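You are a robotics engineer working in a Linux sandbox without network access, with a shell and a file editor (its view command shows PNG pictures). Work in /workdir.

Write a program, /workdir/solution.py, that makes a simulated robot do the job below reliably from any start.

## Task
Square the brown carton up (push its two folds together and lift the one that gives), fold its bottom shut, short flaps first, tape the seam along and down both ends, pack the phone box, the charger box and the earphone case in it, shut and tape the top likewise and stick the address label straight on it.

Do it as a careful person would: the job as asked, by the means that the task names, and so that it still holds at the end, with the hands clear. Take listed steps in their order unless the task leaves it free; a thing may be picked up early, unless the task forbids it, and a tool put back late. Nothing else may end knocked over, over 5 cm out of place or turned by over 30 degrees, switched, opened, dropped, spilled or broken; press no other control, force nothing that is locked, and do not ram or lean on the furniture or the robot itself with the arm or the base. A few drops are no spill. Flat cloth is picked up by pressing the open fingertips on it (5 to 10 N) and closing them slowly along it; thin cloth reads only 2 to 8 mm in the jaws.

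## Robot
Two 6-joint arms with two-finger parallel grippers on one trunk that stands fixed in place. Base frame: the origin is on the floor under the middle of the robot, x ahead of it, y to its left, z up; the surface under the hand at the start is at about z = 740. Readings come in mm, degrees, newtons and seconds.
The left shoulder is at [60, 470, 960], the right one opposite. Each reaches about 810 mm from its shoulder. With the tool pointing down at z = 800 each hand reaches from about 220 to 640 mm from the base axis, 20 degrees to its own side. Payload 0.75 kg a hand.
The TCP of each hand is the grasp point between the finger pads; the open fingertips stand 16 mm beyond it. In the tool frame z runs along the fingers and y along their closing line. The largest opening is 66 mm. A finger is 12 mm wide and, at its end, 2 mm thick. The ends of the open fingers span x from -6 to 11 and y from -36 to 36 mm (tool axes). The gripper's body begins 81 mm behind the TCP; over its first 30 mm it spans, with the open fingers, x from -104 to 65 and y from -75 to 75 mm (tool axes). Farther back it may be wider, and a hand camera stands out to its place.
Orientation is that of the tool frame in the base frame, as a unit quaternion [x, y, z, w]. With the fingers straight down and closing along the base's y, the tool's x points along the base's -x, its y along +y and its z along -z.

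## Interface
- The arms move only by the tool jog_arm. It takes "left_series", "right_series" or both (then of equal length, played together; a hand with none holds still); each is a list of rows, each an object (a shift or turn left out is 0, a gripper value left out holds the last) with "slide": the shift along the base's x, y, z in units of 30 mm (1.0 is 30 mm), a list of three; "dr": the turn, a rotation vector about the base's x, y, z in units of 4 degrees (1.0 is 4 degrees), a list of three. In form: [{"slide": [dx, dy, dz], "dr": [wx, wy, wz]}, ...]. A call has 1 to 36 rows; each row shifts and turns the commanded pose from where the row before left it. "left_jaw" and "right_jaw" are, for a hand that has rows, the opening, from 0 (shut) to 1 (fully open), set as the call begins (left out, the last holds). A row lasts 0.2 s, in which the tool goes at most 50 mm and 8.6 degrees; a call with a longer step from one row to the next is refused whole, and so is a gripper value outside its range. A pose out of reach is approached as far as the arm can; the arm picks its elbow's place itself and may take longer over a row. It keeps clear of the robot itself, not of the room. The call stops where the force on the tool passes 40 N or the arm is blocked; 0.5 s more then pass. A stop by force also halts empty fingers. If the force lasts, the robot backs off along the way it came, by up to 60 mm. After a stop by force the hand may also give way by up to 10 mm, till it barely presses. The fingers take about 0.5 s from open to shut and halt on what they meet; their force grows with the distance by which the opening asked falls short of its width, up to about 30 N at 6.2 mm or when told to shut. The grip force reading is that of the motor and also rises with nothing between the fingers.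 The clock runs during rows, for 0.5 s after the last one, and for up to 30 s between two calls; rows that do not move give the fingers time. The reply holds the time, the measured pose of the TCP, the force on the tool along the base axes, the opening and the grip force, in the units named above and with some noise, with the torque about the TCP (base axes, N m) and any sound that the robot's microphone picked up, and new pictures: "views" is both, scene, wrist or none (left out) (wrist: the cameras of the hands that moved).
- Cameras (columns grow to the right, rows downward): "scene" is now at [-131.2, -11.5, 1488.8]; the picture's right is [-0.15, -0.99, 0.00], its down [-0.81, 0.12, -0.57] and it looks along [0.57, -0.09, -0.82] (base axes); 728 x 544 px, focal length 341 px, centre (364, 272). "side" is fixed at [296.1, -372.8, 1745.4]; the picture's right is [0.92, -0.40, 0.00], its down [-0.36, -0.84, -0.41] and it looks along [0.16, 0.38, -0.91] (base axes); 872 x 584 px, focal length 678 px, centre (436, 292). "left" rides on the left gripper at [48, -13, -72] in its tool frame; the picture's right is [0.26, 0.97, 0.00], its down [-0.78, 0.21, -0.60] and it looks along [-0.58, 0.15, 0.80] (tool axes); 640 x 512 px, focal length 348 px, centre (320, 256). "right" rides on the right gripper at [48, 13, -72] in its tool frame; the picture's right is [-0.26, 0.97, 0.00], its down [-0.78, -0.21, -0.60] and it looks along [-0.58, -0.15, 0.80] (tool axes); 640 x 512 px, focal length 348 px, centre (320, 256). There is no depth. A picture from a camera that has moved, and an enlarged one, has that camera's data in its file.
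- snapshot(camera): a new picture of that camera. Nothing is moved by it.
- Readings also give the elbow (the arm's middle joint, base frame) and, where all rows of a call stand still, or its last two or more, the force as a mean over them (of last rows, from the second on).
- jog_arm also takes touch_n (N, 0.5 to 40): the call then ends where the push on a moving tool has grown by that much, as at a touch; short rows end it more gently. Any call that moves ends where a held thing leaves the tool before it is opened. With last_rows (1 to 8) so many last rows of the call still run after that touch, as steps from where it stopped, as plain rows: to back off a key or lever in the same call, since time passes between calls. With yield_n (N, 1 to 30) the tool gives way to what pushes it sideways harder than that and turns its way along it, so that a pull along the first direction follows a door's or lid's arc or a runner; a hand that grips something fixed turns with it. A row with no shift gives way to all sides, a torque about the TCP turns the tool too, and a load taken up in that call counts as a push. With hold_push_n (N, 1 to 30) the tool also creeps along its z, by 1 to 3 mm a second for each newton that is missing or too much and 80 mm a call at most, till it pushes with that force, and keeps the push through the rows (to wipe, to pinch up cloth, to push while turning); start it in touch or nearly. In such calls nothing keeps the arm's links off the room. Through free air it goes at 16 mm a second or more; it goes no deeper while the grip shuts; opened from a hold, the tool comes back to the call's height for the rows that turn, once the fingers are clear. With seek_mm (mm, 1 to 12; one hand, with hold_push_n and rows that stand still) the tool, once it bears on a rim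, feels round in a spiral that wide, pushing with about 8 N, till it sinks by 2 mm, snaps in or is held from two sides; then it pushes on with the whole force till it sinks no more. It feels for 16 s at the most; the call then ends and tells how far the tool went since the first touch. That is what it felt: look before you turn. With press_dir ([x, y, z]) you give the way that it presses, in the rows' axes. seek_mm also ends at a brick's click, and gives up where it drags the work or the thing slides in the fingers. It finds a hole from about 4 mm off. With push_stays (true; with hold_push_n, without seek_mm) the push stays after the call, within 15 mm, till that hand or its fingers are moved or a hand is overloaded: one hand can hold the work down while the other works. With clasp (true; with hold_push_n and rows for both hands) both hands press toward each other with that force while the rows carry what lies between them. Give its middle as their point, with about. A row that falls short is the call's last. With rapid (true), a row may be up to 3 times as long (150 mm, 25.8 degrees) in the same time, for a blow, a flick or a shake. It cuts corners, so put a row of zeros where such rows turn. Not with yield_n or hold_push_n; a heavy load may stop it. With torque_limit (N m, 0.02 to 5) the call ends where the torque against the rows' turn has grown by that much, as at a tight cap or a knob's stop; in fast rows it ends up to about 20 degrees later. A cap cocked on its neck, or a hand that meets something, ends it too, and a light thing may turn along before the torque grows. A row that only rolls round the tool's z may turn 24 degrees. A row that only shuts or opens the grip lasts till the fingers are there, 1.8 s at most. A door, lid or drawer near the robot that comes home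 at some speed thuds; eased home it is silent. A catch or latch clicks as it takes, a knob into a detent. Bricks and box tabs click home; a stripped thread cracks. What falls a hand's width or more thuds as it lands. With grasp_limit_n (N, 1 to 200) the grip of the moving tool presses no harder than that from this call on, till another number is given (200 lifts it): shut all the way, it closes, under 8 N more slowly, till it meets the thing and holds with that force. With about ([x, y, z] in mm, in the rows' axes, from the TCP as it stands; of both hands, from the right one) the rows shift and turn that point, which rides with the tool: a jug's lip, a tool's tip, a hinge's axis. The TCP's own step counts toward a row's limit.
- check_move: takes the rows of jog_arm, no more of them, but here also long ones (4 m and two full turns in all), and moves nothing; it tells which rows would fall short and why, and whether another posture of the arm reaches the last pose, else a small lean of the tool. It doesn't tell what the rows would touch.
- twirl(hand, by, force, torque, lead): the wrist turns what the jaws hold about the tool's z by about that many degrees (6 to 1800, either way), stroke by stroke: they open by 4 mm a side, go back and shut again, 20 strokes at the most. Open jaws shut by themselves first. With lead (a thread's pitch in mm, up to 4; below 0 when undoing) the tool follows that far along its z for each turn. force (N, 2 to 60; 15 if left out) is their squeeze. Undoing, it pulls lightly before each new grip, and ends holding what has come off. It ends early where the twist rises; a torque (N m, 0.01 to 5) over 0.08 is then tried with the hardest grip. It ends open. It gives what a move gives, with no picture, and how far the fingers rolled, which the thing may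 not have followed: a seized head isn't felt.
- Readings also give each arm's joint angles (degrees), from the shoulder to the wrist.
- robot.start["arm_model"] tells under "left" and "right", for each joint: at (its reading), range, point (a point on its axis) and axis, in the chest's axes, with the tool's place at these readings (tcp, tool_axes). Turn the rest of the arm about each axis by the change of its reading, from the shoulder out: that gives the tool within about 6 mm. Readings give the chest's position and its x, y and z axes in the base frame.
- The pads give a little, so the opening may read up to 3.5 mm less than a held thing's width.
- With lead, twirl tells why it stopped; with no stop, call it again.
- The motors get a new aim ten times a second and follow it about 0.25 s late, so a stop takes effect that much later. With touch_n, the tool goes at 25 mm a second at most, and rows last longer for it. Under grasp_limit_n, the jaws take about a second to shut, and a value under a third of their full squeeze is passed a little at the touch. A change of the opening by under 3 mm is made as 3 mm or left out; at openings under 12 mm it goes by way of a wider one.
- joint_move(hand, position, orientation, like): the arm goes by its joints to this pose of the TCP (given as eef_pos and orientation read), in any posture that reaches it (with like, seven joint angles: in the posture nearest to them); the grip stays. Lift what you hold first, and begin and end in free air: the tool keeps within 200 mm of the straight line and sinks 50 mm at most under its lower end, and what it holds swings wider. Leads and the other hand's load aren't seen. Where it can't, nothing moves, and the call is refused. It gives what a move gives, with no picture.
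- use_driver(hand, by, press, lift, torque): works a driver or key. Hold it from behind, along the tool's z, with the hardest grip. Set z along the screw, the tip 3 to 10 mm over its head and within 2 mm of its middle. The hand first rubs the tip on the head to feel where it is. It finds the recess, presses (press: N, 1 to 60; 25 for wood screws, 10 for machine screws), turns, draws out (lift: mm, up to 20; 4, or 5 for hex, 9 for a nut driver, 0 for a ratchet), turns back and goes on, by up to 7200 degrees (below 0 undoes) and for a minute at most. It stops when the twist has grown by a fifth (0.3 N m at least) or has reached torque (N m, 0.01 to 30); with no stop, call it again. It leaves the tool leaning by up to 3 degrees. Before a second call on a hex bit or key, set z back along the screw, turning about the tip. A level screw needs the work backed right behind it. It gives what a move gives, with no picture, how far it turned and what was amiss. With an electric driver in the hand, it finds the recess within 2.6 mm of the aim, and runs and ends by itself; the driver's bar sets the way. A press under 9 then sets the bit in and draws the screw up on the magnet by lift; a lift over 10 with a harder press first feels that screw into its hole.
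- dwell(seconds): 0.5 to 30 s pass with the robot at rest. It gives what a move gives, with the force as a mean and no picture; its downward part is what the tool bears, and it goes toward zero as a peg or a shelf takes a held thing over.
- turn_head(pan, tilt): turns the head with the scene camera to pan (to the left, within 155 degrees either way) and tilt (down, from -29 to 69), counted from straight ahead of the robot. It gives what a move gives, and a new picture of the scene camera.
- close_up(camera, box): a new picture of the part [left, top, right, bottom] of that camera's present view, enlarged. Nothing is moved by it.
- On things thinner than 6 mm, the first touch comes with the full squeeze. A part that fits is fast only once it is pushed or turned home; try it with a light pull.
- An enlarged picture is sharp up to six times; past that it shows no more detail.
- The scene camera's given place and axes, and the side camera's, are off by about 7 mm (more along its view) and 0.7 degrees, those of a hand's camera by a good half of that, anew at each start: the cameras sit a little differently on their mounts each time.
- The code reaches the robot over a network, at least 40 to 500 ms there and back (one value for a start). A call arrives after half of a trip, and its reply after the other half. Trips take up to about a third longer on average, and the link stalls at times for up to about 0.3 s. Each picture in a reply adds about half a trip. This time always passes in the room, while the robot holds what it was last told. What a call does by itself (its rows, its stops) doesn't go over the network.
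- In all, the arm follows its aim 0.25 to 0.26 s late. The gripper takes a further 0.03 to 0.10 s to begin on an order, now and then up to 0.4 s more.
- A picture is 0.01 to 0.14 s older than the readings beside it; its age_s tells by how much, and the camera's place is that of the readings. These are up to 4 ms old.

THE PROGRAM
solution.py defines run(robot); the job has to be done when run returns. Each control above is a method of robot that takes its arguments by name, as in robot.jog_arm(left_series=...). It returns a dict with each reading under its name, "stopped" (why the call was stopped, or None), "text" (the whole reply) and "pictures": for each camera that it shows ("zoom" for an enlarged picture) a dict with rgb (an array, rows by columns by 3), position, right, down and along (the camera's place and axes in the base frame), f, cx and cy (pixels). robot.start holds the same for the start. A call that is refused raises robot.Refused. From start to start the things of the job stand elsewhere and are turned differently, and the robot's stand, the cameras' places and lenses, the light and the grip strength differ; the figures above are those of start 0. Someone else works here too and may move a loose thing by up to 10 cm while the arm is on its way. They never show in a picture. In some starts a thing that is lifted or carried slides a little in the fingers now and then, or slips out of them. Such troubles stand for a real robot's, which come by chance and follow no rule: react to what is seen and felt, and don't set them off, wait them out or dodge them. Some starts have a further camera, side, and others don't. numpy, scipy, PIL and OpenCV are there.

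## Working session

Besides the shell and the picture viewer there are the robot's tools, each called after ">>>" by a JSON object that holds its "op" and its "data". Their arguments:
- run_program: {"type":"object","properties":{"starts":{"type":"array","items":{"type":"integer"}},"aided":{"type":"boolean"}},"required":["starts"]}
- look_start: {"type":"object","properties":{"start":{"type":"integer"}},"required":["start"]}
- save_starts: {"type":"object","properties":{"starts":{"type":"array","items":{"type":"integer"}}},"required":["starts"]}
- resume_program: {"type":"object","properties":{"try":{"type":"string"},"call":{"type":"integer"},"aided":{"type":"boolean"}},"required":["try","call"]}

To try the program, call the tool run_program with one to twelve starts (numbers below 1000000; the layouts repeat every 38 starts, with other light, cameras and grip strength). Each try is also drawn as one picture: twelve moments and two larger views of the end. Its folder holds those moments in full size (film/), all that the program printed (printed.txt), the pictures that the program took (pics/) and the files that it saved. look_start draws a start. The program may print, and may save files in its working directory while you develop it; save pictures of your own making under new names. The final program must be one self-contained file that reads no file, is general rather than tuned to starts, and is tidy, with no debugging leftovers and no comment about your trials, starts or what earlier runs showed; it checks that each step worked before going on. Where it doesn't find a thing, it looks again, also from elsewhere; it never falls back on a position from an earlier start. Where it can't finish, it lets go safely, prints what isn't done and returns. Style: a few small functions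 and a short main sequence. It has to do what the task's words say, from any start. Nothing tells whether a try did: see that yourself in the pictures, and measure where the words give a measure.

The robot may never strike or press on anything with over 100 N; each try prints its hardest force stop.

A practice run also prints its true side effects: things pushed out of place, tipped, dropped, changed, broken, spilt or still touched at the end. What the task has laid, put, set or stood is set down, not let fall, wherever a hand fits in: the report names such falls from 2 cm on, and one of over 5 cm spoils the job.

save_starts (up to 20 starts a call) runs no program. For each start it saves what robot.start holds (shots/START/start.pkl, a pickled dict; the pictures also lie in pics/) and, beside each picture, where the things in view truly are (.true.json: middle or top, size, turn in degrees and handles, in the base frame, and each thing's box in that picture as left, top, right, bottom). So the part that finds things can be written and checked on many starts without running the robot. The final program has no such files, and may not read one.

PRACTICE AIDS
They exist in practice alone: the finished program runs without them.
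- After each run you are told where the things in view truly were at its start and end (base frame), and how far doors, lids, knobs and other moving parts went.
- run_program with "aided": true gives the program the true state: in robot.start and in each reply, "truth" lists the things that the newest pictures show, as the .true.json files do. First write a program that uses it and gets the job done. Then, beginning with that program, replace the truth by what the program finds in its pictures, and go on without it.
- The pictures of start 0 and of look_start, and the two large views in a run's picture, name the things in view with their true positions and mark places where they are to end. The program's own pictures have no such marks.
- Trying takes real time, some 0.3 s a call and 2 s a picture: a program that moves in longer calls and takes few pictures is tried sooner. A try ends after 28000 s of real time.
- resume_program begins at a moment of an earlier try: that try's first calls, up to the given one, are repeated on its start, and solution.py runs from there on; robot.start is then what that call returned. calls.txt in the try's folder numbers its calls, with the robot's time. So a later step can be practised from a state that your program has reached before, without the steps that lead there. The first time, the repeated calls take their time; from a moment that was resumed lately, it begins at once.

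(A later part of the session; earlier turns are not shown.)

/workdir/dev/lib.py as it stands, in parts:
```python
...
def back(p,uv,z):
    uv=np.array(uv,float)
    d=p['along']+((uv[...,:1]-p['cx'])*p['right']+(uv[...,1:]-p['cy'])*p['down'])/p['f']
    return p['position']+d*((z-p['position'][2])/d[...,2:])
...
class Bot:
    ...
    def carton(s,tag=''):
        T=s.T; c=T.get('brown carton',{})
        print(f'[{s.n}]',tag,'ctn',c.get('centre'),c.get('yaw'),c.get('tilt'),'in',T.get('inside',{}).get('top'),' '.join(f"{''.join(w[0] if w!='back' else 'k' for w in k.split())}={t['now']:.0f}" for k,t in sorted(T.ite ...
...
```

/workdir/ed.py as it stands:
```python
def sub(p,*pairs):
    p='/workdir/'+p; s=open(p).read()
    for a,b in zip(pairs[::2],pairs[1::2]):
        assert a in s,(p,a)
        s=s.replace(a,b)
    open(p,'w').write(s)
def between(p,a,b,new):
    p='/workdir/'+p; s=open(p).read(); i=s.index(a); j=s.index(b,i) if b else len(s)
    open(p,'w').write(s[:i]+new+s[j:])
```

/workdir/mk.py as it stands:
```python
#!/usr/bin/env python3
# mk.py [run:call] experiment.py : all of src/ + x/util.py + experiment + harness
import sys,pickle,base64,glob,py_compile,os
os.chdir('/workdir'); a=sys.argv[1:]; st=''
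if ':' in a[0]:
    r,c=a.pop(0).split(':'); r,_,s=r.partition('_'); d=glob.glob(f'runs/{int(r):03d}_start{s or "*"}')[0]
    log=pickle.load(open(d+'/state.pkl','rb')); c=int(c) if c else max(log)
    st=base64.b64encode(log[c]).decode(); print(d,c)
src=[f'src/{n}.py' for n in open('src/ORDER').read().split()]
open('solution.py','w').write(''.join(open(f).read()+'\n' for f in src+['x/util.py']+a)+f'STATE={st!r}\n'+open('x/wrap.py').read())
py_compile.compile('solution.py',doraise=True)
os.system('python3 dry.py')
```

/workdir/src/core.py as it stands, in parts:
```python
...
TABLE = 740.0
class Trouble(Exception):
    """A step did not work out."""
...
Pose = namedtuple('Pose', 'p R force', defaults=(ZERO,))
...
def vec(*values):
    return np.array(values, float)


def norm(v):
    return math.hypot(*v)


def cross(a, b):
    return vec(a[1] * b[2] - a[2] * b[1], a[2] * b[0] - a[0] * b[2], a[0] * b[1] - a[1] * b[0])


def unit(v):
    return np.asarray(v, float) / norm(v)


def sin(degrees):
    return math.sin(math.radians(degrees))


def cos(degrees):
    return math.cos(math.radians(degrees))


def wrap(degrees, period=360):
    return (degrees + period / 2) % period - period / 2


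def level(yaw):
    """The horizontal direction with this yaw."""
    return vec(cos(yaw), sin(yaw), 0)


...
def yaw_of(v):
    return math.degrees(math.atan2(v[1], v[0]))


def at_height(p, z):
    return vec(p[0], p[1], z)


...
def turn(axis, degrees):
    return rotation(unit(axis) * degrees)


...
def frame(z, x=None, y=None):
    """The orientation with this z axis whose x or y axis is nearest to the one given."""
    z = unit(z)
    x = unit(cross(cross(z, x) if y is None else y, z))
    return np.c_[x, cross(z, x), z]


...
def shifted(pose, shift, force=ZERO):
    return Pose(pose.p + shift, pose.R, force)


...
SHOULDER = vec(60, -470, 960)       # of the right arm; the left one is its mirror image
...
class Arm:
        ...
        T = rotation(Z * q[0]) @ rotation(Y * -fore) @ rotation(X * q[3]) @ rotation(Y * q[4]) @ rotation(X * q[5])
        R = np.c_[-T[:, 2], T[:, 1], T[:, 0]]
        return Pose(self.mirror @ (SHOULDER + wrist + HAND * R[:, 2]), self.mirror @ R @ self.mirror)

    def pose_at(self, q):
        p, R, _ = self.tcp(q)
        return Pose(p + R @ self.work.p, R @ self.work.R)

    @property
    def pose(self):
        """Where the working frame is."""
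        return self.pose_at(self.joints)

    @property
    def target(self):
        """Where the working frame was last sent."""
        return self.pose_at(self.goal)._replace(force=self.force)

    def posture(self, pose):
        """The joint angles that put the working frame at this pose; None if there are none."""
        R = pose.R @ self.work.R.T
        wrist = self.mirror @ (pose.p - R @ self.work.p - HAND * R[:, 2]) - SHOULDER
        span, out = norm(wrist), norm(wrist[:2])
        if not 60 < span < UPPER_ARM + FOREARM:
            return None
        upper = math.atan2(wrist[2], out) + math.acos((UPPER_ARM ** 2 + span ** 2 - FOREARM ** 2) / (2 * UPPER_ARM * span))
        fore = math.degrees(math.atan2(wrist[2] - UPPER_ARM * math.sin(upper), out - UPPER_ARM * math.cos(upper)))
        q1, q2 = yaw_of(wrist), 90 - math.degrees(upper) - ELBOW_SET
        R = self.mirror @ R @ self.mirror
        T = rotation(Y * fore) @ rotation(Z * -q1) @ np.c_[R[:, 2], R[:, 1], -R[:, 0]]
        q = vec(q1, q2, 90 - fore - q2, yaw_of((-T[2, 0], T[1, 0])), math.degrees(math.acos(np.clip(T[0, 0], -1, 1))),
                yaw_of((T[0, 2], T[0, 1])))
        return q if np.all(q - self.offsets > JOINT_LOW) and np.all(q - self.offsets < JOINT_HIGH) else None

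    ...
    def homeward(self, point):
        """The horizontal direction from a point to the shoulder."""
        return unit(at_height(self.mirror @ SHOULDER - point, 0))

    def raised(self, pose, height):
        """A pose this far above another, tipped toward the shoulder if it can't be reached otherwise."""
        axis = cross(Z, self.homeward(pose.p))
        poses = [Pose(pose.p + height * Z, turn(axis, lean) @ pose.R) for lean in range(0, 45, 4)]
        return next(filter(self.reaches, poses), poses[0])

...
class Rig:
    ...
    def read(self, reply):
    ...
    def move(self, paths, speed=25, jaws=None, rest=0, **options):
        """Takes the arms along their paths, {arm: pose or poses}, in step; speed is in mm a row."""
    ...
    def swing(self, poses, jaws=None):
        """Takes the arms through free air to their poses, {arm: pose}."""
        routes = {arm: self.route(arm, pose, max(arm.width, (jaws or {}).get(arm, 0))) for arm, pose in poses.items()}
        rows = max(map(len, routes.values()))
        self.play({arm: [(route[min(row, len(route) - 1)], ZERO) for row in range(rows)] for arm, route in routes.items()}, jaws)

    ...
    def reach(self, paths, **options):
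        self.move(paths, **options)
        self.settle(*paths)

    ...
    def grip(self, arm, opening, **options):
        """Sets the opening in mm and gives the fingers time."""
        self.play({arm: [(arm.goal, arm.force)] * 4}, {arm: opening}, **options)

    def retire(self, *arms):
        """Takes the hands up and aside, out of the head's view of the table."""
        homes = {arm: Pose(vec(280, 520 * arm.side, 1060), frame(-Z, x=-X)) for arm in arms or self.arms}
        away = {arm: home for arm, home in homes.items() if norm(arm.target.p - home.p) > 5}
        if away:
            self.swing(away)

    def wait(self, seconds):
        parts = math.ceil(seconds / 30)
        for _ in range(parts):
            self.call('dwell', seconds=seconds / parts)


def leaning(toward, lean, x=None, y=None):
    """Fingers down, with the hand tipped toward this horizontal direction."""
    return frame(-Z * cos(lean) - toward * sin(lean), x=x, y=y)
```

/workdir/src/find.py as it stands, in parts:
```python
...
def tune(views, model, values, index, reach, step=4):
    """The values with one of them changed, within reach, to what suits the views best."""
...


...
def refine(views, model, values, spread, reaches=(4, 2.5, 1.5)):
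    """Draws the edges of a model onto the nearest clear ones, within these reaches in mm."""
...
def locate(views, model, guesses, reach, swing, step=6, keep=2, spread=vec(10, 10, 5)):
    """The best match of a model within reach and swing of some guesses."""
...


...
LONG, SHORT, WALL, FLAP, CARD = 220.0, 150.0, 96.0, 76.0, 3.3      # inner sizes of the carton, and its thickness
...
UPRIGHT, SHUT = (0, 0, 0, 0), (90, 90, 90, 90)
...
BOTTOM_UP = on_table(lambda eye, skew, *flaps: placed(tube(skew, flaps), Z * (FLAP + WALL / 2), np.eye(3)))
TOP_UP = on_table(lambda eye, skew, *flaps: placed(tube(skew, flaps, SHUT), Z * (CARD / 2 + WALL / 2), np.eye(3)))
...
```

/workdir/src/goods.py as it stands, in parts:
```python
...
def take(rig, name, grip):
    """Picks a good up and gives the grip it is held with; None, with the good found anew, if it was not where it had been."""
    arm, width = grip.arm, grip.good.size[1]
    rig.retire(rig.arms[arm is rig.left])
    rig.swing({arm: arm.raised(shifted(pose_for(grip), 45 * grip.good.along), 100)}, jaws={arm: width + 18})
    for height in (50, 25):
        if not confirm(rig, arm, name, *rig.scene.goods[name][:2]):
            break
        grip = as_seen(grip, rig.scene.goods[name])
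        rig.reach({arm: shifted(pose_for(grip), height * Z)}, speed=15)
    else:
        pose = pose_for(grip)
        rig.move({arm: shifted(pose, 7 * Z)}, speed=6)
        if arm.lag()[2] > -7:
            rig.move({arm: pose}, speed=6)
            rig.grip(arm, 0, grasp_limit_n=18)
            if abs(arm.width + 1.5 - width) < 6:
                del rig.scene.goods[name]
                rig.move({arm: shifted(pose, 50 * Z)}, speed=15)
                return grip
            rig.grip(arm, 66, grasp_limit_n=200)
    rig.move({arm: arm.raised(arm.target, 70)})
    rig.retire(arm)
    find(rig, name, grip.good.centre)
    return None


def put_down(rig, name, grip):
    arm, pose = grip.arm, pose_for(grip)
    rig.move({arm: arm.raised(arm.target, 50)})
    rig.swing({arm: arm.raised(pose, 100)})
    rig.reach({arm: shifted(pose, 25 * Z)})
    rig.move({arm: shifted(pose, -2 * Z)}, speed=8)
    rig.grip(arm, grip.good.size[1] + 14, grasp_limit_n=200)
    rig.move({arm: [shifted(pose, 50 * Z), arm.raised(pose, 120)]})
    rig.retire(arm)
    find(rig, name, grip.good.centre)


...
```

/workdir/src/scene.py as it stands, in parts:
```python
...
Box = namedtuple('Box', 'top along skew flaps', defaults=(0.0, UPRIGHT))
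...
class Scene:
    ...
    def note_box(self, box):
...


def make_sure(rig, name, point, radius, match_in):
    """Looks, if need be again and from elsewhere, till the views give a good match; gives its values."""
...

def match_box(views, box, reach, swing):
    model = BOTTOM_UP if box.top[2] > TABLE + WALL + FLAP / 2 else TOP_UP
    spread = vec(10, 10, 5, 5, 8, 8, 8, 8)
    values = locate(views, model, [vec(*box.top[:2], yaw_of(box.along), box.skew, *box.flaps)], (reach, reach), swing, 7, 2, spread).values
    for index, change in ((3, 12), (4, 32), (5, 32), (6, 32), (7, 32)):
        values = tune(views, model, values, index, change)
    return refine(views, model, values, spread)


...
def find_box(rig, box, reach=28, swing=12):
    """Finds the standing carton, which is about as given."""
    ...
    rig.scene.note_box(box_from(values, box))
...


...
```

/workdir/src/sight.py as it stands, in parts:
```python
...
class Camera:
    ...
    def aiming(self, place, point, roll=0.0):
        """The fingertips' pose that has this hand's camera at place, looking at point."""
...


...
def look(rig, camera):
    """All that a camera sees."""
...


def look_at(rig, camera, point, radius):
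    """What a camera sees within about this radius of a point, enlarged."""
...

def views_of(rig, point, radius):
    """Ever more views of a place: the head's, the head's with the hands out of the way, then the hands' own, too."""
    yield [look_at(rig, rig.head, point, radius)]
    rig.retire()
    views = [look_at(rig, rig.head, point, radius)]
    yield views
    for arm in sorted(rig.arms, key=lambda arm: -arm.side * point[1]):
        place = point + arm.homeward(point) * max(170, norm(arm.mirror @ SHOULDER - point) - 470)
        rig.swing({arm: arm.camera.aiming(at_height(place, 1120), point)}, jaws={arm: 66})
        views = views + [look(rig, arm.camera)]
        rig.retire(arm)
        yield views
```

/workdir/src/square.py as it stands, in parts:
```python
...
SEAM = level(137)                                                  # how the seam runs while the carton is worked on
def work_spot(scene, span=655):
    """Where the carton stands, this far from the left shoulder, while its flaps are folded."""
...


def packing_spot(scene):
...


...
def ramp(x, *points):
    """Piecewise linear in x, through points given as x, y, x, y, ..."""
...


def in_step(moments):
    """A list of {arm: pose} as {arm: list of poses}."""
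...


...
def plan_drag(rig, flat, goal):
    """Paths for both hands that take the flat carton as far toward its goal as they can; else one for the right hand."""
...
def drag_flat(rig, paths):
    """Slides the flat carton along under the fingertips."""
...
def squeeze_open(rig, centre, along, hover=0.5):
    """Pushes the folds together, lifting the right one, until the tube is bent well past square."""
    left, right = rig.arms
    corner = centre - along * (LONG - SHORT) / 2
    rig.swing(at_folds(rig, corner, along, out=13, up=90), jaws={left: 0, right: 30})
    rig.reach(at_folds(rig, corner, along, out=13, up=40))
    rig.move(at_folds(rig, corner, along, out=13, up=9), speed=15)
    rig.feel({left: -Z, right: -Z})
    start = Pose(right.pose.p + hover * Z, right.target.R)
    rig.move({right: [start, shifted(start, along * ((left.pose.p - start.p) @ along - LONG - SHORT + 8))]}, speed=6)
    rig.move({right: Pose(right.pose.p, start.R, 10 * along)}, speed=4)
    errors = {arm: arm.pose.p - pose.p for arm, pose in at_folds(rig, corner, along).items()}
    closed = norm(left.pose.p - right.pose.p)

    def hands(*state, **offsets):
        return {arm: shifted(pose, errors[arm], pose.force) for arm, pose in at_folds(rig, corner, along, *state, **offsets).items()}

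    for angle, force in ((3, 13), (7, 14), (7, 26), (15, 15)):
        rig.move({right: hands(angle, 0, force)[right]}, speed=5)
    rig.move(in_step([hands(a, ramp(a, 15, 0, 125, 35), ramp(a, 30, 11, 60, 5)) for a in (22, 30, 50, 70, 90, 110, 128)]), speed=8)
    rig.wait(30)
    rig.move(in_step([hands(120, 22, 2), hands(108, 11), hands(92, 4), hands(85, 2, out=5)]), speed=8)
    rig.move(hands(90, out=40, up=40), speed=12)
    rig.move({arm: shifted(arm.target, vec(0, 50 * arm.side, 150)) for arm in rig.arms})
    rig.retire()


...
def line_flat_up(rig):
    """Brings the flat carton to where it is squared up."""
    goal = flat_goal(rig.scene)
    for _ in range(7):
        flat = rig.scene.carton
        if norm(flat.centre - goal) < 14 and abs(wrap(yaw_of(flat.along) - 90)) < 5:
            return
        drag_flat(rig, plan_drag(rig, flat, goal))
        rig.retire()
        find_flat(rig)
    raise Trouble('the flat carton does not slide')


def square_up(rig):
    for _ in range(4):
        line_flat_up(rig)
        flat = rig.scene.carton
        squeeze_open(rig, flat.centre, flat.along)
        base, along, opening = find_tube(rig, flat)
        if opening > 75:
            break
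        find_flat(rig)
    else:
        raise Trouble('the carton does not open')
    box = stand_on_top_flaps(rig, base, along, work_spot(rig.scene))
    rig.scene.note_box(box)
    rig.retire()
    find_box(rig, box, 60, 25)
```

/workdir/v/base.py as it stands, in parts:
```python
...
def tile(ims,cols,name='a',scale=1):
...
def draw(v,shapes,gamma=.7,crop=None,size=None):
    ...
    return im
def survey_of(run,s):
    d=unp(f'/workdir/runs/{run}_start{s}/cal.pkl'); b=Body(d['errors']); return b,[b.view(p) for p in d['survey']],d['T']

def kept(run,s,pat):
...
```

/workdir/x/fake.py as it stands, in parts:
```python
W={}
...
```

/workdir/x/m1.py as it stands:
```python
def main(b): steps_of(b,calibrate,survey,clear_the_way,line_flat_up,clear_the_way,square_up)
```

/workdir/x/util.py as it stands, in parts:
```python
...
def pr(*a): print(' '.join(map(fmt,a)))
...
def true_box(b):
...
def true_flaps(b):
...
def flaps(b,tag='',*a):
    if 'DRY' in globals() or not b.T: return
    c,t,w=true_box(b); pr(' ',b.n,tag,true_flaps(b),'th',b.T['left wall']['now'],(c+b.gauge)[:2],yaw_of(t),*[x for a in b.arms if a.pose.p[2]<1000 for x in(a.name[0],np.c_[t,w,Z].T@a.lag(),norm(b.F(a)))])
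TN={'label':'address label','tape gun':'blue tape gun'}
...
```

```bash
cd /workdir && cp src/flaps.py dev/flaps_old.py && cp src/tape.py dev/tape_old.py && cat > src/flaps.py <<'E'
# ---------------------------------------------------------------- flaps

SPREAD = -30    # how the long flaps stand while the carton is packed


def hinge_of(box, side):
    """The middle of the hinge of the flap on one side (degrees from the seam), and the way that its wall faces."""
    square, skewed = turn(Z, side) @ box.along, turn(Z, side + box.skew) @ box.along
    if side % 180:
        return box.top + skewed * (SHORT + CARD) / 2, square
    return box.top + square * (LONG + CARD) / 2 - 4 * Z, skewed


def with_flaps(box, angle, *sides):
    return box._replace(flaps=tuple(angle if 90 * i in sides else flap for i, flap in enumerate(box.flaps)))


def moved_to(box, spot, part=1.0):
    """The carton this part of the way to a spot, and to having its seam run as it should."""
    return box._replace(top=box.top + at_height(spot - box.top, 0) * part,
                        along=turn(Z, wrap(yaw_of(SEAM) - yaw_of(box.along)) * part) @ box.along)


def pinching(box, side, angle, radius, shift, R):
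    """A hand round a flap that is folded in by angle; it is shifted along the hinge, and lies as R at the upright flap."""
    hinge, outward = hinge_of(box, side)
    tilt = turn(cross(outward, Z), angle)
    return Pose(hinge + shift + tilt @ Z * radius, tilt @ R)


def on_flap(box, side, angle, radius, R, gap=0.0, moment=0.0):
    """Fingertips on the outside of a flap that is folded in by angle, bearing on it with this moment."""
    hinge, outward = hinge_of(box, side)
    normal = Z * sin(angle) + outward * cos(angle)
    clear = CARD / 2 + 6 * abs(R[:, 0] @ normal) + gap
    return Pose(hinge + (Z * cos(angle) - outward * sin(angle)) * radius + normal * clear, R, -normal * moment / radius)


def flap_grip(rig, box, side, angle, radius=44):
    """A hand round the flap on one side, as {arm: pose}."""
    arm, way, shift, lean = (rig.left, 0, 72, 38) if side % 180 else (rig.right, 90 + box.skew, -33, 25)
    toward = turn(Z, way) @ box.along
    return {arm: pinching(box, side, angle, radius, toward * shift, leaning(toward, lean, x=toward))}


def bend_flap(rig, box, goal, side, bend):
    """Pinches a flap, draws the carton to its goal, bends the flap in and lets it spring back.

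    A fresh crease is so stiff that a push would only skew or shift the carton.
    """
    start = box.flaps[side // 90]
    (arm, above), = flap_grip(rig, box, side, start, 115).items()
    rig.swing({arm: above}, jaws={arm: 60})
    rig.reach(flap_grip(rig, box, side, start), speed=15)
    rig.grip(arm, 0)
    rig.move(in_step([flap_grip(rig, goal, side, angle) for angle in np.linspace(start, bend, 5)]), speed=12, rest=3); flaps(rig,'bent',arm.width)
    rig.move(flap_grip(rig, goal, side, bend / 2), speed=15)
    rig.grip(arm, 30)
    rig.move(in_step([flap_grip(rig, goal, side, bend / 2, 100), flap_grip(rig, goal, side, 15, 125)]))


def break_creases(rig, spot, *sides):
    """Bends these flaps in till they stay a little that way, and brings the carton to its spot."""
    for side in sides:
        for _ in range(3):
            box, bend = rig.scene.box, 50 if side % 180 else 58
            if box.flaps[side // 90] > 13:
                break
            bend_flap(rig, box, moved_to(box, spot), side, bend)
            find_box(rig, with_flaps(moved_to(box, spot), bend / 2, side))
        else:
            raise Trouble('a flap does not bend')


def on_short_flap(box, arm, angle, radius, **bearing):
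    R = leaning(box.along * arm.side, ramp(angle, 60, 19 + 5 * arm.side, 135, 14), x=box.along)
    return on_flap(box._replace(skew=0), 90 - 90 * arm.side, angle, radius, R, **bearing)


def push_short_flaps(rig, box, depths):
    """Folds both short flaps in at once, and creases them past level, to these angles, so that they stay down."""
    def hands(angle, radius, **bearing):
        return {arm: on_short_flap(box, arm, min(angle, depth), radius, **bearing) for arm, depth in zip(rig.arms, depths)}

    rig.swing({arm: arm.raised(pose, 45) for arm, pose in hands(0, 55, gap=15).items()}, jaws={rig.left: 66, rig.right: 66})
    rig.reach(hands(0, 55, gap=15))
    rig.move(in_step([hands(angle, 55, moment=3.2 * (angle - 15)) for angle in (15, 40, 65, 90)]), speed=12, rest=2); flaps(rig,'level')
    rig.move(in_step([hands(65, 55), hands(40, 55, gap=6)]), speed=15)
    rig.reach(hands(40, 32, gap=6), jaws={rig.left: 0, rig.right: 0}, rest=2)
    rig.move(in_step([hands(angle, 32, moment=3.2 * (angle - 40)) for angle in (65, 90, 115, max(depths))]), speed=12); flaps(rig,'deep')
    rig.wait(25)
    rig.move(in_step([hands(110, 32), hands(70, 32), hands(45, 32, gap=30)]), speed=15)


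def fold_short_flaps(rig, spot, depths):
    for _ in range(3):
        break_creases(rig, spot, 0, 180)
        push_short_flaps(rig, rig.scene.box, depths)
        box = find_box(rig, with_flaps(rig.scene.box._replace(skew=0), 82, 0, 180))
        if all(flap > 0.6 * depth - 12 for flap, depth in zip(box.flaps[::2], depths)):
            return
    raise Trouble('the short flaps do not stay down')


def on_long_flap(box, arm, angle, rest=None, gap=0.0):
    """Shut fingers on the long flap of this hand, pushing against the spring of a crease that rests at rest."""
    toward = unit(cross(box.along, Z) + box.along) * arm.side
    moment = 0.0 if rest is None else min(5 * (angle - rest + 5), 350)
    return on_flap(box, 180 + 90 * arm.side, angle, 52, leaning(toward, 55, x=toward), gap, moment)


def push_long_flaps(rig, box, arms, rest):
    """Folds in the long flaps of these hands, and leaves the hands pressing on them."""
    def hands(angle, **bearing):
        return {arm: on_long_flap(box, arm, angle, **bearing) for arm in arms}

    rig.swing(hands(rest - 25, gap=35), jaws={arm: 0 for arm in arms})
    rig.reach(hands(rest - 15, gap=10))
    rig.move(in_step([hands(angle, rest=rest) for angle in np.arange(90, rest - 5, -12)[::-1]]), speed=12); flaps(rig,'long')


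def across_seam(box, height=0.0, force=0.0):
    """The left hand's open fingers on both long flaps."""
    return Pose(box.top + box.along * 75 + Z * (height + 6), leaning(box.along, 45, x=box.along), -force * Z)


def hold_shut(rig, box):
    """Lets the left hand take both long flaps over, which frees the right one."""
    left, right = rig.arms
    rig.scene.note_box(box._replace(flaps=SHUT))
    rig.wait(20)
    rig.move({left: [on_long_flap(box, left, angle, gap=gap) for angle, gap in ((70, 0), (50, 5), (60, 50))]}, speed=15)
    rig.swing({left: across_seam(box, 80)}, jaws={left: 66})
    rig.reach({left: across_seam(box, 60)})
    rig.move({left: [across_seam(box, 0, 4), across_seam(box, 0, 15)]}, speed=10); flaps(rig,'across')
    rig.move({right: [on_long_flap(box, right, 90), on_long_flap(box, right, 70, gap=70)]})
    if min(find_box(rig, rig.scene.box).flaps[1::2]) < 76:
        raise Trouble('the long flaps do not shut')


def fold_bottom(rig):
    spot = work_spot(rig.scene)
    fold_short_flaps(rig, spot, (140, 140))
    break_creases(rig, spot, 270, 90)
    push_long_flaps(rig, rig.scene.box, rig.arms, 25)
    hold_shut(rig, rig.scene.box)


def fold_top(rig):
    """The long flaps go in one by one: the goods leave the right short flap too high for them unless it is held down."""
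    left, right = rig.arms
    fold_short_flaps(rig, packing_spot(rig.scene), (142, 125))
    box = rig.scene.box

    def holding(angle, gap=0.0):
        return {right: shifted(on_short_flap(box, right, angle, 45, gap=gap), cross(Z, box.along) * 30)}

    rig.swing(holding(70, gap=60))
    rig.reach(holding(70, gap=15))
    rig.move(holding(100), speed=10); flaps(rig,'held')
    bend_flap(rig, box, box, 270, 55)
    push_long_flaps(rig, box, [left], 25)
    rig.move({left: left.target._replace(force=-11 * Z)})
    rig.move(holding(70, gap=90))
    push_long_flaps(rig, box, [right], box.flaps[1])
    hold_shut(rig, box)


def spread_long_flaps(rig):
    """Draws the open carton to where it is packed and bends both long flaps out, to make room for a hand."""
    def pose(arm, where, angle=0, radius=44):
        toward = where.along * arm.side
        return pinching(where, 180 + 90 * arm.side, angle, radius, toward * 25, leaning(toward, 25, x=where.along))

    box, spot = rig.scene.box, packing_spot(rig.scene)
    goal = moved_to(box, spot)
    for arm, where in ((rig.right, box), (rig.left, goal)):
        rig.swing({arm: pose(arm, where, 0, 115)}, jaws={arm: 60})
        rig.reach({arm: pose(arm, where)}, speed=15)
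        rig.grip(arm, 0)
        rig.reach({arm: [pose(arm, moved_to(where, spot, part)) for part in np.linspace(0.1, 1, 10)]}, speed=12); flaps(rig,'drawn')
    rig.move({arm: [pose(arm, goal, angle) for angle in np.linspace(-10, -62, 5)] for arm in rig.arms}, speed=12, rest=10); flaps(rig,'bent')
    rig.move({arm: pose(arm, goal, SPREAD) for arm in rig.arms}, speed=15)
    rig.move({arm: arm.target for arm in rig.arms}, jaws={arm: 30 for arm in rig.arms}, rest=3)
    rig.move({arm: [pose(arm, goal, SPREAD, 100), pose(arm, goal, -15, 135)] for arm in rig.arms})
    if max(find_box(rig, with_flaps(goal, SPREAD, 90, 270)).flaps[1::2]) > -15:
        raise Trouble('the long flaps do not stay spread')
E
python3 - <<'E'
from ed import *
sub('src/core.py','''    def posture(self, pose):''','''    @property
    def busy(self):
        """Whether the hand holds something, or holds it down."""
        return bool(self.load) or self.force.any()

    def posture(self, pose):''',
'''        """Takes the hands up and aside, out of the head's view of the table."""
        homes = {arm: Pose(vec(280, 520 * arm.side, 1060), frame(-Z, x=-X)) for arm in arms or self.arms}''',
'''        """Takes the hands that are not busy up and aside, out of the head's view of the table."""
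        homes = {arm: Pose(vec(280, 520 * arm.side, 1060), frame(-Z, x=-X)) for arm in arms or self.arms if not arm.busy}''')
between('src/sight.py','def views_of',None,'''def views_of(rig, point, radius):
    """Ever more views of a place: the head's with the free hands out of the way, a wider one, then these hands' own, too."""
    rig.retire()
    yield [look_at(rig, rig.head, point, radius)]
    views = [look_at(rig, rig.head, point, 1.3 * radius)]
    yield views
    for arm in sorted((arm for arm in rig.arms if not arm.busy), key=lambda arm: -arm.side * point[1]):
        place = point + arm.homeward(point) * max(170, norm(arm.mirror @ SHOULDER - point) - 470)
        rig.swing({arm: arm.camera.aiming(at_height(place, 1120), point)}, jaws={arm: 66})
        views = views + [look(rig, arm.camera)]
        rig.retire(arm)
        yield views
''')
sub('src/square.py','''        drag_flat(rig, plan_drag(rig, flat, goal))
        rig.retire()
''','''        drag_flat(rig, plan_drag(rig, flat, goal))
''','''    rig.scene.note_box(box)
    rig.retire()
''','''    rig.scene.note_box(box)
''','''for arm in rig.arms})
    rig.retire()
''','''for arm in rig.arms})
''')
sub('src/goods.py','''    rig.move({arm: arm.raised(arm.target, 70)})
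    rig.retire(arm)
''','''    rig.move({arm: arm.raised(arm.target, 70)})
''','''arm.raised(pose, 120)]})
    rig.retire(arm)
''','''arm.raised(pose, 120)]})
''')
sub('x/util.py',"""true_flaps(b),'th',b.T['left wall']['now'],(c+b.gauge)[:2],yaw_of(t),""","""true_flaps(b),'th',b.T['left wall']['now'],(c+b.gauge)[:2],yaw_of(t),*a,""")
E
echo "def main(b): steps_of(b,fold_bottom)" > x/m2.py
echo "def main(b): steps_of(b,calibrate,survey,clear_the_way,line_flat_up,clear_the_way,square_up,fold_bottom)" > x/m1.py
./mk.py x/m1.py && ./dry.py 0 19; ./mk.py 107: x/m2.py
```

```text
dry 25 ok 111
dry 0 ok 110
dry 19 Trouble('the right hand cannot reach [ 518. -169.  963.]') solve:190 < move:310 < reach:368 < push_short_flaps:1398 < fold_short_flaps:1410 < fold_bottom:1455 67
dry 25 ok 173
runs/107_start0 128
```

```bash
cd /workdir && python3 - <<'E'
from ed import *
between('src/square.py','def work_spot','def flat_goal','''def work_spot(scene):
    """Where the carton stands, within reach of both hands, while its bottom is shut."""
    return vec(max(372, scene.edge + 68), -106, TABLE)


def packing_spot(scene):
    x = work_spot(scene)[0]
    return vec(x, -SHOULDER[1] - math.sqrt(638 ** 2 - (x - SHOULDER[0]) ** 2), TABLE)


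''')
E
./mk.py x/m1.py && ./dry.py 19; ./mk.py 107: x/m2.py
```

```text
dry 25 ok 111
dry 19 ok 97
dry 25 ok 173
runs/107_start0 128
```

>>> {"op": "resume_program", "data": {"try": "107_start0", "call": 128, "aided": true}}

```text
start 0: the program ran to its end; ended at 466 s after 68 calls; force stops 0; side effects: none; picture: runs/108_start0/film.png
truly, at the start (base frame, mm): phone box middle [328.0, 123.0, 757.0], turned -90.0 degrees; brown carton inside top [450.0, -99.0, 818.0], turned -128.0 degrees; charger box middle [413.0, 190.0, 757.0], turned -1.0 degrees; earphone case middle [442.0, 81.0, 752.0], turned -47.0 degrees; address label middle [587.0, 176.0, 815.0], turned -54.0 degrees; brown carton back bottom flap middle [323.0, -190.0, 751.0], turned to 0.0 degrees (shut 90.0, open 0.0); brown carton back wall middle [391.0, -243.0, 751.0], turned to 178.0 degrees (shut 90.0, open 0.0); brown carton front bottom flap middle [415.0, -72.0, 742.0], turned to 0.0 degrees (shut 90.0, open 0.0); brown carton left bottom flap middle [440.0, -47.0, 748.0], turned to 0.0 degrees (shut 90.0, open 0.0); brown carton left wall middle [505.0, -98.0, 748.0], turned to 2.0 degrees (shut 90.0, open 0.0); brown carton back top flap middle [459.0, -296.0, 751.0], turned to 0.0 degrees (shut 90.0, open 0.0); brown carton front top flap middle [551.0, -178.0, 742.0], turned to 0.0 degrees (shut 90.0, open 0.0); brown carton left top flap middle [570.0, -148.0, 748.0], turned to 0.0 degrees (shut 90.0, open 0.0); yellow test lead middle [325.0, 386.0, 743.0]; label feeder middle [608.0, 192.0, 777.0], turned -54.0 degrees; white test lead middle [430.0, 389.0, 742.0]
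truly, at the end (base frame, mm): brown carton middle [409.0, -39.0, 864.0], turned 145.0 degrees; phone box middle [300.0, 153.0, 757.0], turned -90.0 degrees; brown carton inside top [365.0, -102.0, 906.0], turned 145.0 degrees; charger box middle [413.0, 190.0, 757.0], turned -1.0 degrees; earphone case middle [442.0, 81.0, 752.0], turned -47.0 degrees; address label middle [587.0, 176.0, 815.0], turned -54.0 degrees; yellow banana plug middle [303.0, 533.0, 746.0], turned 0.0 degrees; yellow banana plug middle [347.0, 533.0, 746.0], turned 0.0 degrees; white usb plug middle [408.0, 531.0, 744.0], turned 0.0 degrees; yellow test lead middle [325.0, 386.0, 743.0]; brown carton back bottom flap middle [317.0, -167.0, 950.0], turned to -7.0 degrees (shut 90.0, open 0.0); white usb plug middle [452.0, 531.0, 744.0], turned 0.0 degrees; white test lead middle [430.0, 389.0, 742.0]; brown carton back wall middle [319.0, -164.0, 864.0], turned to 90.5 degrees (shut 90.0, open 0.0); blue tape gun middle [532.0, -454.0, 769.0], turned 16.0 degrees; brown carton left bottom flap middle [426.0, -145.0, 920.0], turned to 71.6 degrees (shut 90.0, open 0.0)
truly, parts that move: brown carton back bottom flap turns from 90 (shut) to 0 (open) degrees: 0 at the start, -19.6 to 0 on the way, -7 at the end; brown carton back wall turns from 90 (shut) to 0 (open) degrees: 178 at the start, 46.3 to 178 on the way, 90.5 at the end; brown carton front bottom flap turns from 90 (shut) to 0 (open) degrees: 0 at the start, -6.6 to 19.3 on the way, 7 at the end; brown carton left bottom flap turns from 90 (shut) to 0 (open) degrees: 0 at the start, 0 to 119.5 on the way, 71.6 at the end; brown carton left wall turns from 90 (shut) to 0 (open) degrees: 2 at the start, 2 to 133.7 on the way,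 89.5 at the end; brown carton back top flap turns from 90 (shut) to 0 (open) degrees: 0 at the start, -0.7 to 11.5 on the way, 0.6 at the end; brown carton front top flap turns from 90 (shut) to 0 (open) degrees: 0 at the start, -0.3 to 2 on the way, -0.2 at the end; brown carton left top flap turns from 90 (shut) to 0 (open) degrees: 0 at the start, 0 to 0 on the way, 0 at the end
== 128 fold_bottom 287s
  135 bent [54 -11 0 0] th 79 [377 -106] 138 3 r [-2 1 -6] 5
140 box [366 -110] 135 -10 [25 -5 1 1] 41 e [-6 -2] -1 th 80 [0 2 1 1]
  145 bent [26 -7 52 -7] th 82 [381 -105] 138 3 r [1 2 -6] 10
150 box [376 -102] 134 -6 [25 -8 25 -1] 40 e [-5 -2] -1 th 84 [-1 -1 1 1]
  155 level [92 -7 90 -1] th 87 [384 -95] 139 l [0 3 1] 13 r [5 -2 3] 8
  161 deep [156 -7 120 -2] th 88 [386 -97] 139 l [-4 1 9] 4 r [1 -3 -8] 23
165 box [381 -97] 137 -3 [100 -8 73 -1] 36 e [-5 -2] -2 th 87 [1 -1 1 1]
  172 bent [96 -7 74 19] th 93 [370 -126] 138 14 l [3 -6 -24] 15
177 box [370 -116] 141 0 [96 -8 72 6] 38 e [-7 -1] -2 th 90 [0 -1 1 1]
  182 bent [96 -7 74 19] th 93 [369 -127] 139 14 l [3 -11 -25] 14
187 box [371 -113] 144 0 [97 -8 74 5] 35 e [-7 -1] -2 th 89 [1 -1 1 -1]
  191 bent [96 -7 74 19] th 93 [366 -127] 139 14 l [2 -13 -25] 15
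196 box [370 -113] 143 0 [97 -8 73 6] 35 e [-6 -1] -2 th 90 [1 -1 1 -1]
FAIL 196 Trouble('a flap does not bend') break_creases:1384 < fold_bottom:1456 < main:1842
  196 end l [277 518 1063] lag [3 2 -3] [6 1 2] 30 r [274 -520 1062] lag [6 0 -2] [0 0 -1] 0
```

```bash
cd /workdir && python3 - <<'E'
from ed import *
between('src/flaps.py','def on_short_flap','def on_long_flap','''def on_short_flap(box, arm, angle, radius, twist=0.0, **bearing):
    R = leaning(box.along * arm.side, ramp(angle, 60, 19 + 5 * arm.side, 135, 14), x=turn(Z, twist) @ box.along)
    return on_flap(box._replace(skew=0), 90 - 90 * arm.side, angle, radius, R, **bearing)


def push_short_flaps(rig, box, depths):
    """Folds both short flaps in at once with open fingers, then creases them to these angles, so that they stay down."""
    def hands(angle, radius, **bearing):
        return {arm: on_short_flap(box, arm, min(angle, depth), radius, **bearing) for arm, depth in zip(rig.arms, depths)}

    def creasing(angle, **bearing):
        return hands(angle, 32, twist=-28, **bearing)       # twisted, the hands fit between the long flaps

    rig.swing({arm: arm.raised(pose, 45) for arm, pose in hands(0, 55, gap=15).items()}, jaws={rig.left: 66, rig.right: 66})
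    rig.reach(hands(0, 55, gap=15))
    rig.move(in_step([hands(angle, 55, moment=3.2 * (angle - 15)) for angle in (15, 40, 65, 90)]), speed=12, rest=2); flaps(rig,'level')
    rig.move(in_step([hands(65, 55), hands(40, 55, gap=6)]), speed=15)
    rig.reach(creasing(40, gap=6), jaws={rig.left: 0, rig.right: 0}, rest=2)
    rig.move(in_step([creasing(angle, moment=min(3.2 * (angle - 40), 170)) for angle in (65, 90, 115, max(depths))]), speed=12); flaps(rig,'deep')
    rig.wait(25)
    rig.move(in_step([creasing(110), creasing(70), creasing(45, gap=30)]), speed=15)


def fold_short_flaps(rig, spot, depths):
    for extra in (0, 7, 14):
        break_creases(rig, spot, 0, 180)
        push_short_flaps(rig, rig.scene.box, np.add(depths, extra))
        box = find_box(rig, with_flaps(rig.scene.box._replace(skew=0), 85, 0, 180))
        if all(flap > 0.6 * depth - 6 for flap, depth in zip(box.flaps[::2], depths)):
            return
    raise Trouble('the short flaps do not stay down')


''')
sub('src/flaps.py','(140, 140)','(150, 150)','(142, 125)','(148, 128)')
E
./mk.py x/m1.py && ./dry.py 19; ./mk.py 108:150 x/m2.py; cat runs/108_start0/calls.txt | head -5;  cat runs/108_start0/calls.txt | sed -n 148,153p
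```

```text
dry 25 ok 111
dry 19 ok 97
dry 25 ok 181
runs/108_start0 150
1 4.1 s jog_arm
2 5.3 s turn_head
3 5.5 s close_up
4 5.8 s close_up
5 6.0 s close_up
148 332.5 s jog_arm
149 336.1 s jog_arm
150 336.3 s close_up
151 343.0 s jog_arm
152 344.1 s jog_arm
153 345.0 s jog_arm
```

>>> {"op": "resume_program", "data": {"try": "108_start0", "call": 150, "aided": true}}

```text
start 0: the program ran to its end; ended at 504 s after 57 calls; force stops 0; side effects: post carton right bottom is still touched; post carton front bottom is still touched; picture: runs/109_start0/film.png
truly, at the start (base frame, mm): phone box middle [328.0, 123.0, 757.0], turned -90.0 degrees; brown carton inside top [450.0, -99.0, 818.0], turned -128.0 degrees; charger box middle [413.0, 190.0, 757.0], turned -1.0 degrees; earphone case middle [442.0, 81.0, 752.0], turned -47.0 degrees; address label middle [587.0, 176.0, 815.0], turned -54.0 degrees; brown carton back bottom flap middle [323.0, -190.0, 751.0], turned to 0.0 degrees (shut 90.0, open 0.0); brown carton back wall middle [391.0, -243.0, 751.0], turned to 178.0 degrees (shut 90.0, open 0.0); brown carton front bottom flap middle [415.0, -72.0, 742.0], turned to 0.0 degrees (shut 90.0, open 0.0); brown carton left bottom flap middle [440.0, -47.0, 748.0], turned to 0.0 degrees (shut 90.0, open 0.0); brown carton left wall middle [505.0, -98.0, 748.0], turned to 2.0 degrees (shut 90.0, open 0.0); brown carton back top flap middle [459.0, -296.0, 751.0], turned to 0.0 degrees (shut 90.0, open 0.0); brown carton front top flap middle [551.0, -178.0, 742.0], turned to 0.0 degrees (shut 90.0, open 0.0); brown carton left top flap middle [570.0, -148.0, 748.0], turned to 0.0 degrees (shut 90.0, open 0.0); yellow test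 lead middle [325.0, 386.0, 743.0]; label feeder middle [608.0, 192.0, 777.0], turned -54.0 degrees; white test lead middle [430.0, 389.0, 742.0]
truly, at the end (base frame, mm): brown carton middle [354.0, -75.0, 864.0], turned 150.0 degrees; phone box middle [300.0, 153.0, 757.0], turned -90.0 degrees; brown carton inside top [316.0, -142.0, 906.0], turned 150.0 degrees; charger box middle [413.0, 190.0, 757.0], turned -1.0 degrees; earphone case middle [442.0, 81.0, 752.0], turned -47.0 degrees; address label middle [587.0, 176.0, 815.0], turned -54.0 degrees; brown carton front bottom flap middle [347.0, -86.0, 949.0], turned to 19.6 degrees (shut 90.0, open 0.0); brown carton right bottom flap middle [243.0, -102.0, 886.0], turned to 126.2 degrees (shut 90.0, open 0.0); brown carton right wall middle [217.0, -86.0, 864.0], turned to 88.2 degrees (shut 90.0, open 0.0); brown carton front top flap middle [354.0, -75.0, 778.0], turned to -0.4 degrees (shut 90.0, open 0.0); brown carton back bottom flap middle [289.0, -180.0, 935.0], turned to 53.2 degrees (shut 90.0, open 0.0); brown carton right top flap middle [217.0, -86.0, 781.0], turned to 0.0 degrees (shut 90.0, open 0.0); brown carton left bottom flap middle [379.0, -176.0, 911.0], turned to 86.3 degrees (shut 90.0, open 0.0); brown carton back wall middle [274.0, -207.0, 864.0], turned to 91.8 degrees (shut 90.0, open 0.0); brown carton left wall middle [411.0, -196.0, 865.0], turned to 88.2 degrees (shut 90.0, open 0.0); brown carton back top flap middle [275.0, -206.0, 778.0], turned to 0.9 degrees (shut 90.0, open 0.0)
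truly, parts that move: brown carton back bottom flap turns from 90 (shut) to 0 (open) degrees: 0 at the start, -11.4 to 90.3 on the way, 53.2 at the end; brown carton back wall turns from 90 (shut) to 0 (open) degrees: 178 at the start, 90.8 to 178 on the way, 91.8 at the end; brown carton front bottom flap turns from 90 (shut) to 0 (open) degrees: 0 at the start, -6.6 to 42.4 on the way, 19.6 at the end; brown carton left bottom flap turns from 90 (shut) to 0 (open) degrees: 0 at the start, 0 to 140.4 on the way, 86.3 at the end; brown carton left wall turns from 90 (shut) to 0 (open) degrees: 2 at the start, 2 to 89.2 on the way, 88.2 at the end; brown carton back top flap turns from 90 (shut) to 0 (open) degrees: 0 at the start, -0.3 to 2.8 on the way, 0.9 at the end; brown carton front top flap turns from 90 (shut) to 0 (open) degrees: 0 at the start, -2.2 to 1.7 on the way, -0.4 at the end; brown carton left top flap turns from 90 (shut) to 0 (open) degrees: 0 at the start, 0 to 0 on the way, 0 at the end
== 150 fold_bottom 336s
  155 level [92 -7 88 -1] th 88 [383 -98] 138 l [0 1 1] 13 r [5 -2 2] 8
  161 deep [147 -7 140 -1] th 88 [383 -97] 138 l [1 3 0] 8 r [-3 1 -1] 15
165 box [377 -98] 136 -3 [90 -8 86 -3] 38 e [-7 -1] -2 th 88 [1 -1 1 -1]
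  171 bent [89 -7 87 42] th 89 [378 -108] 138 3 l [0 -2 -8] 9
176 box [377 -103] 138 -1 [90 -8 86 18] 41 e [-6 -1] -1 th 89 [1 -1 1 -2]
  182 bent [89 48 86 19] th 89 [374 -108] 137 3 l [1 -5 -2] 4
187 box [367 -114] 135 -1 [90 21 86 20] 44 e [-6 -1] -2 th 89 [1 -1 1 1]
  192 long [90 90 90 20] th 89 [343 -145] 136 l [-4 13 29] 6 r [-3 -2 5] 9
  200 across [126 87 89 20] th 88 [327 -156] 147 l [-4 9 28] 8 r [-5 -1 8] 5
203 box [355 -92] 149 -2 [88 87 87 81] 17 e [30 58] -1 th 88 [-38 33 0 61]
204 box [355 -92] 148 -1 [83 88 88 82] 15 e [30 59] -2 th 88 [-43 34 2 62]
207 box [355 -92] 149 -2 [86 87 88 82] 9 e [30 58] -1 th 88 [-40 34 1 62]
FAIL 207 Trouble('the carton is nowhere to be seen') make_sure:913 < find_box:967 < hold_shut:1452 < fold_bottom:1461 < main:1845
  207 end l [315 -50 885] lag [-2 -12 33] [0 0 5] 66 r [276 -519 1062] lag [4 -1 -2] [5 0 3] 66
```

```bash
cd /workdir && python3 - <<'E'
from ed import *
between('src/scene.py','def match_box','def survey','''def match_box(views, box, reach, swing, bend):
    """The best match of the standing carton, within reach, swing and the flaps' bend of how it is expected."""
    model, spread = BOTTOM_UP if box.top[2] > TABLE + WALL + FLAP / 2 else TOP_UP, vec(10, 10, 5, 5, 8, 8, 8, 8)
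    values = locate(views, model, [vec(*box.top[:2], yaw_of(box.along), box.skew, *box.flaps)], (reach, reach), swing, 7, 2, spread).values
    for index in (3, 5, 7, 4, 6):
        values = tune(views, model, values, index, 12 if index == 3 else bend)
    return refine(views, model, values, spread)


def find_box(rig, box, reach=28, swing=12):
    """Finds the standing carton, which is expected as given."""
    def match_in(views):
        match = match_box(views, box, reach, swing, 32)
        return match if match.score > 0.3 else max(match, match_box(views, box, 120, 35, 80), key=lambda match: match.score)

    x, y, yaw, skew, *flaps = make_sure(rig, 'carton', box.top - 20 * Z, 190 + reach, match_in)
    rig.scene.note_box(Box(vec(x, y, box.top[2]), level(yaw), skew, tuple(flaps)))
    return rig.scene.box


''')
sub('src/flaps.py','ramp(angle, 60, 19 + 5 * arm.side, 135, 14)','ramp(angle, 60, 19 + 5 * arm.side, 135, 14, 160, 4)',
 '(65, 90, 115, max(depths))','(65, 90, 115, 135, max(depths))','(angle - 40), 170)','(angle - 40), 200)','[creasing(110), creasing(70)','[creasing(135), creasing(110), creasing(70)')
between('src/flaps.py','def fold_short_flaps','def on_long_flap','''def fold_short_flaps(rig, spot, rests):
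    """A crease springs back to six tenths of its deepest bend; the short flaps must rest low, or the long ones jam on them."""
    depths = np.divide(rests, 0.6) + 8
    for _ in range(4):
        break_creases(rig, spot, 0, 180)
        push_short_flaps(rig, rig.scene.box, depths)
        short = np.subtract(rests, find_box(rig, with_flaps(rig.scene.box._replace(skew=0), 88, 0, 180)).flaps[::2])
        if short.max() < 0:
            return
        depths = depths + np.clip(short / 0.6 + 4, -10, 10)
    if short.max() > 4:
        raise Trouble('the short flaps do not stay down')


''')
sub('src/flaps.py','(150, 150)','(91, 91)','(148, 128)','(91, 73)',
"""    rig.move(in_step([hands(angle, rest=rest) for angle in np.arange(90, rest - 5, -12)[::-1]]), speed=12); flaps(rig,'long')""",
"""    for angle in np.arange(90, rest - 5, -12)[::-1]: rig.move(hands(angle, rest=rest), speed=12); flaps(rig,angle)""")
E
cat > v/bx.py <<'E'
exec(open('/workdir/v/base.py').read())
run,s,pat=sys.argv[1:4]; ims=[]
for b,vs in kept(run,s,pat):
    box=b.args[0]; b.scene.box=box; t=time.time(); m=match_box(vs,box,*eval(sys.argv[4] if len(sys.argv)>4 else '28,12,32')); v=m.values; c,tt,w=true_box(b)
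    pr(b.name,v[:2],v[2],v[3],v[4:],m.score*100,'e',(v[:2]-(c+b.gauge)[:2]),wrap(v[2]-yaw_of(tt)),'th',b.T['left wall']['now'],v[4:]-true_flaps(b),time.time()-t)
    ims.append(draw(vs[0],[(BOTTOM_UP if box.top[2]>880 else TOP_UP,v)],crop=(box.top-20*Z,200),size=450))
tile(ims[-6:],3)
E
python3 v/bx.py 109 0 '20[34]*' 120,35,80; ./mk.py x/m1.py && ./dry.py 19; ./mk.py 108:150 x/m2.py
```

```text
109_0/v203_box [317 -150] 149 -2 [86 53 86 150] 36 e [-8 0] -1 th 88 [-40 0 0 130] 3
109_0/v204_box [317 -151] 149 -1 [90 53 87 172] 32 e [-8 0] -1 th 88 [-37 0 0 152] 2
dry 25 ok 140
dry 19 ok 126 (l push_short_flaps 44/58/10)
dry 25 ok 210
runs/108_start0 150
```

>>> {"op": "resume_program", "data": {"try": "108_start0", "call": 150, "aided": true}}

```text
start 0: the program ran to its end; ended at 498 s after 60 calls; force stops 0; side effects: post carton back bottom is still touched; post carton front bottom is still touched; picture: runs/110_start0/film.png
truly, at the start (base frame, mm): phone box middle [328.0, 123.0, 757.0], turned -90.0 degrees; brown carton inside top [450.0, -99.0, 818.0], turned -128.0 degrees; charger box middle [413.0, 190.0, 757.0], turned -1.0 degrees; earphone case middle [442.0, 81.0, 752.0], turned -47.0 degrees; address label middle [587.0, 176.0, 815.0], turned -54.0 degrees; brown carton back bottom flap middle [323.0, -190.0, 751.0], turned to 0.0 degrees (shut 90.0, open 0.0); brown carton back wall middle [391.0, -243.0, 751.0], turned to 178.0 degrees (shut 90.0, open 0.0); brown carton front bottom flap middle [415.0, -72.0, 742.0], turned to 0.0 degrees (shut 90.0, open 0.0); brown carton left bottom flap middle [440.0, -47.0, 748.0], turned to 0.0 degrees (shut 90.0, open 0.0); brown carton left wall middle [505.0, -98.0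, 748.0], turned to 2.0 degrees (shut 90.0, open 0.0); brown carton back top flap middle [459.0, -296.0, 751.0], turned to 0.0 degrees (shut 90.0, open 0.0); brown carton front top flap middle [551.0, -178.0, 742.0], turned to 0.0 degrees (shut 90.0, open 0.0); brown carton left top flap middle [570.0, -148.0, 748.0], turned to 0.0 degrees (shut 90.0, open 0.0); yellow test lead middle [325.0, 386.0, 743.0]; label feeder middle [608.0, 192.0, 777.0], turned -54.0 degrees; white test lead middle [430.0, 389.0, 742.0]
truly, at the end (base frame, mm): brown carton middle [414.0, -42.0, 864.0], turned 138.0 degrees; phone box middle [300.0, 153.0, 757.0], turned -90.0 degrees; brown carton inside top [363.0, -100.0, 906.0], turned 138.0 degrees; charger box middle [413.0, 190.0, 757.0], turned -1.0 degrees; earphone case middle [442.0, 81.0, 752.0], turned -47.0 degrees; address label middle [587.0, 176.0, 815.0], turned -54.0 degrees; brown carton right bottom flap middle [304.0, -49.0, 905.0], turned to 95.2 degrees (shut 90.0, open 0.0); brown carton right wall middle [277.0, -23.0, 864.0], turned to 87.4 degrees (shut 90.0, open 0.0); brown carton back bottom flap middle [332.0, -124.0, 912.0], turned to 90.5 degrees (shut 90.0, open 0.0); brown carton front bottom flap middle [389.0, -71.0, 912.0], turned to 90.4 degrees (shut 90.0, open 0.0); brown carton back wall middle [307.0, -152.0, 864.0], turned to 92.6 degrees (shut 90.0, open 0.0); brown carton right top flap middle [277.0, -23.0, 781.0], turned to 0.0 degrees (shut 90.0, open 0.0); brown carton left bottom flap middle [416.0, -145.0, 907.0], turned to 91.6 degrees (shut 90.0, open 0.0); brown carton back top flap middle [308.0, -151.0, 778.0], turned to 2.4 degrees (shut 90.0, open 0.0); brown carton front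 top flap middle [414.0, -42.0, 778.0], turned to -0.7 degrees (shut 90.0, open 0.0); brown carton left wall middle [444.0, -172.0, 864.0], turned to 87.4 degrees (shut 90.0, open 0.0)
truly, parts that move: brown carton back bottom flap turns from 90 (shut) to 0 (open) degrees: 0 at the start, -9 to 90.5 on the way, 90.5 at the end; brown carton back wall turns from 90 (shut) to 0 (open) degrees: 178 at the start, 91.3 to 178 on the way, 92.6 at the end; brown carton front bottom flap turns from 90 (shut) to 0 (open) degrees: 0 at the start, -1.5 to 90.4 on the way, 90.4 at the end; brown carton left bottom flap turns from 90 (shut) to 0 (open) degrees: 0 at the start, 0 to 150.7 on the way, 91.6 at the end; brown carton left wall turns from 90 (shut) to 0 (open) degrees: 2 at the start, 2 to 88.7 on the way, 87.4 at the end; brown carton back top flap turns from 90 (shut) to 0 (open) degrees: 0 at the start, -0.4 to 2.4 on the way, 2.4 at the end; brown carton front top flap turns from 90 (shut) to 0 (open) degrees: 0 at the start, -0.7 to 1.7 on the way, -0.7 at the end; brown carton left top flap turns from 90 (shut) to 0 (open) degrees: 0 at the start, 0 to 0 on the way, 0 at the end
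== 150 fold_bottom 336s
  156 level [93 -7 92 -1] th 88 [384 -96] 138 l [0 3 3] 14 r [6 -3 5] 8
  162 deep [156 -9 150 -1] th 88 [385 -95] 139 l [1 1 -1] 5 r [-2 2 -2] 10
166 box [378 -97] 137 -1 [97 -8 93 -1] 39 e [-5 -2] -1 th 89 [1 -1 1 1]
  173 bent [95 -7 92 44] th 88 [378 -105] 138 3 l [2 1 -4] 11
178 box [375 -103] 138 -3 [96 -8 92 21] 42 e [-6 -1] -1 th 87 [1 -1 1 1]
  183 bent [95 47 92 20] th 88 [377 -105] 138 3 l [2 -2 -3] 5
188 box [368 -106] 137 -2 [96 22 92 21] 41 e [-5 -1] -1 th 87 [1 1 1 1]
  194 30 [95 27 92 22] th 87 [372 -106] 138 l [1 10 8] 5 r [0 -1 1] 10
  195 42 [95 39 92 28] th 87 [373 -105] 138 l [2 16 6] 9 r [0 -1 0] 12
  196 54 [95 51 92 37] th 87 [373 -105] 138 l [3 21 3] 13 r [0 -1 0] 13
  197 66 [95 66 92 58] th 87 [373 -106] 138 l [3 19 3] 15 r [0 -2 1] 12
  198 78 [95 80 92 90] th 87 [373 -105] 138 l [0 5 7] 12 r [0 -1 1] 10
  199 90 [95 90 92 90] th 87 [373 -105] 138 l [0 1 -3] 19 r [0 0 0] 11
  207 across [95 90 92 90] th 87 [371 -107] 138 l [0 -3 -1] 25 r [1 1 0] 11
210 box [365 -108] 136 -2 [96 92 100 91] 42 e [-7 -1] -2 th 87 [0 2 9 1]
```

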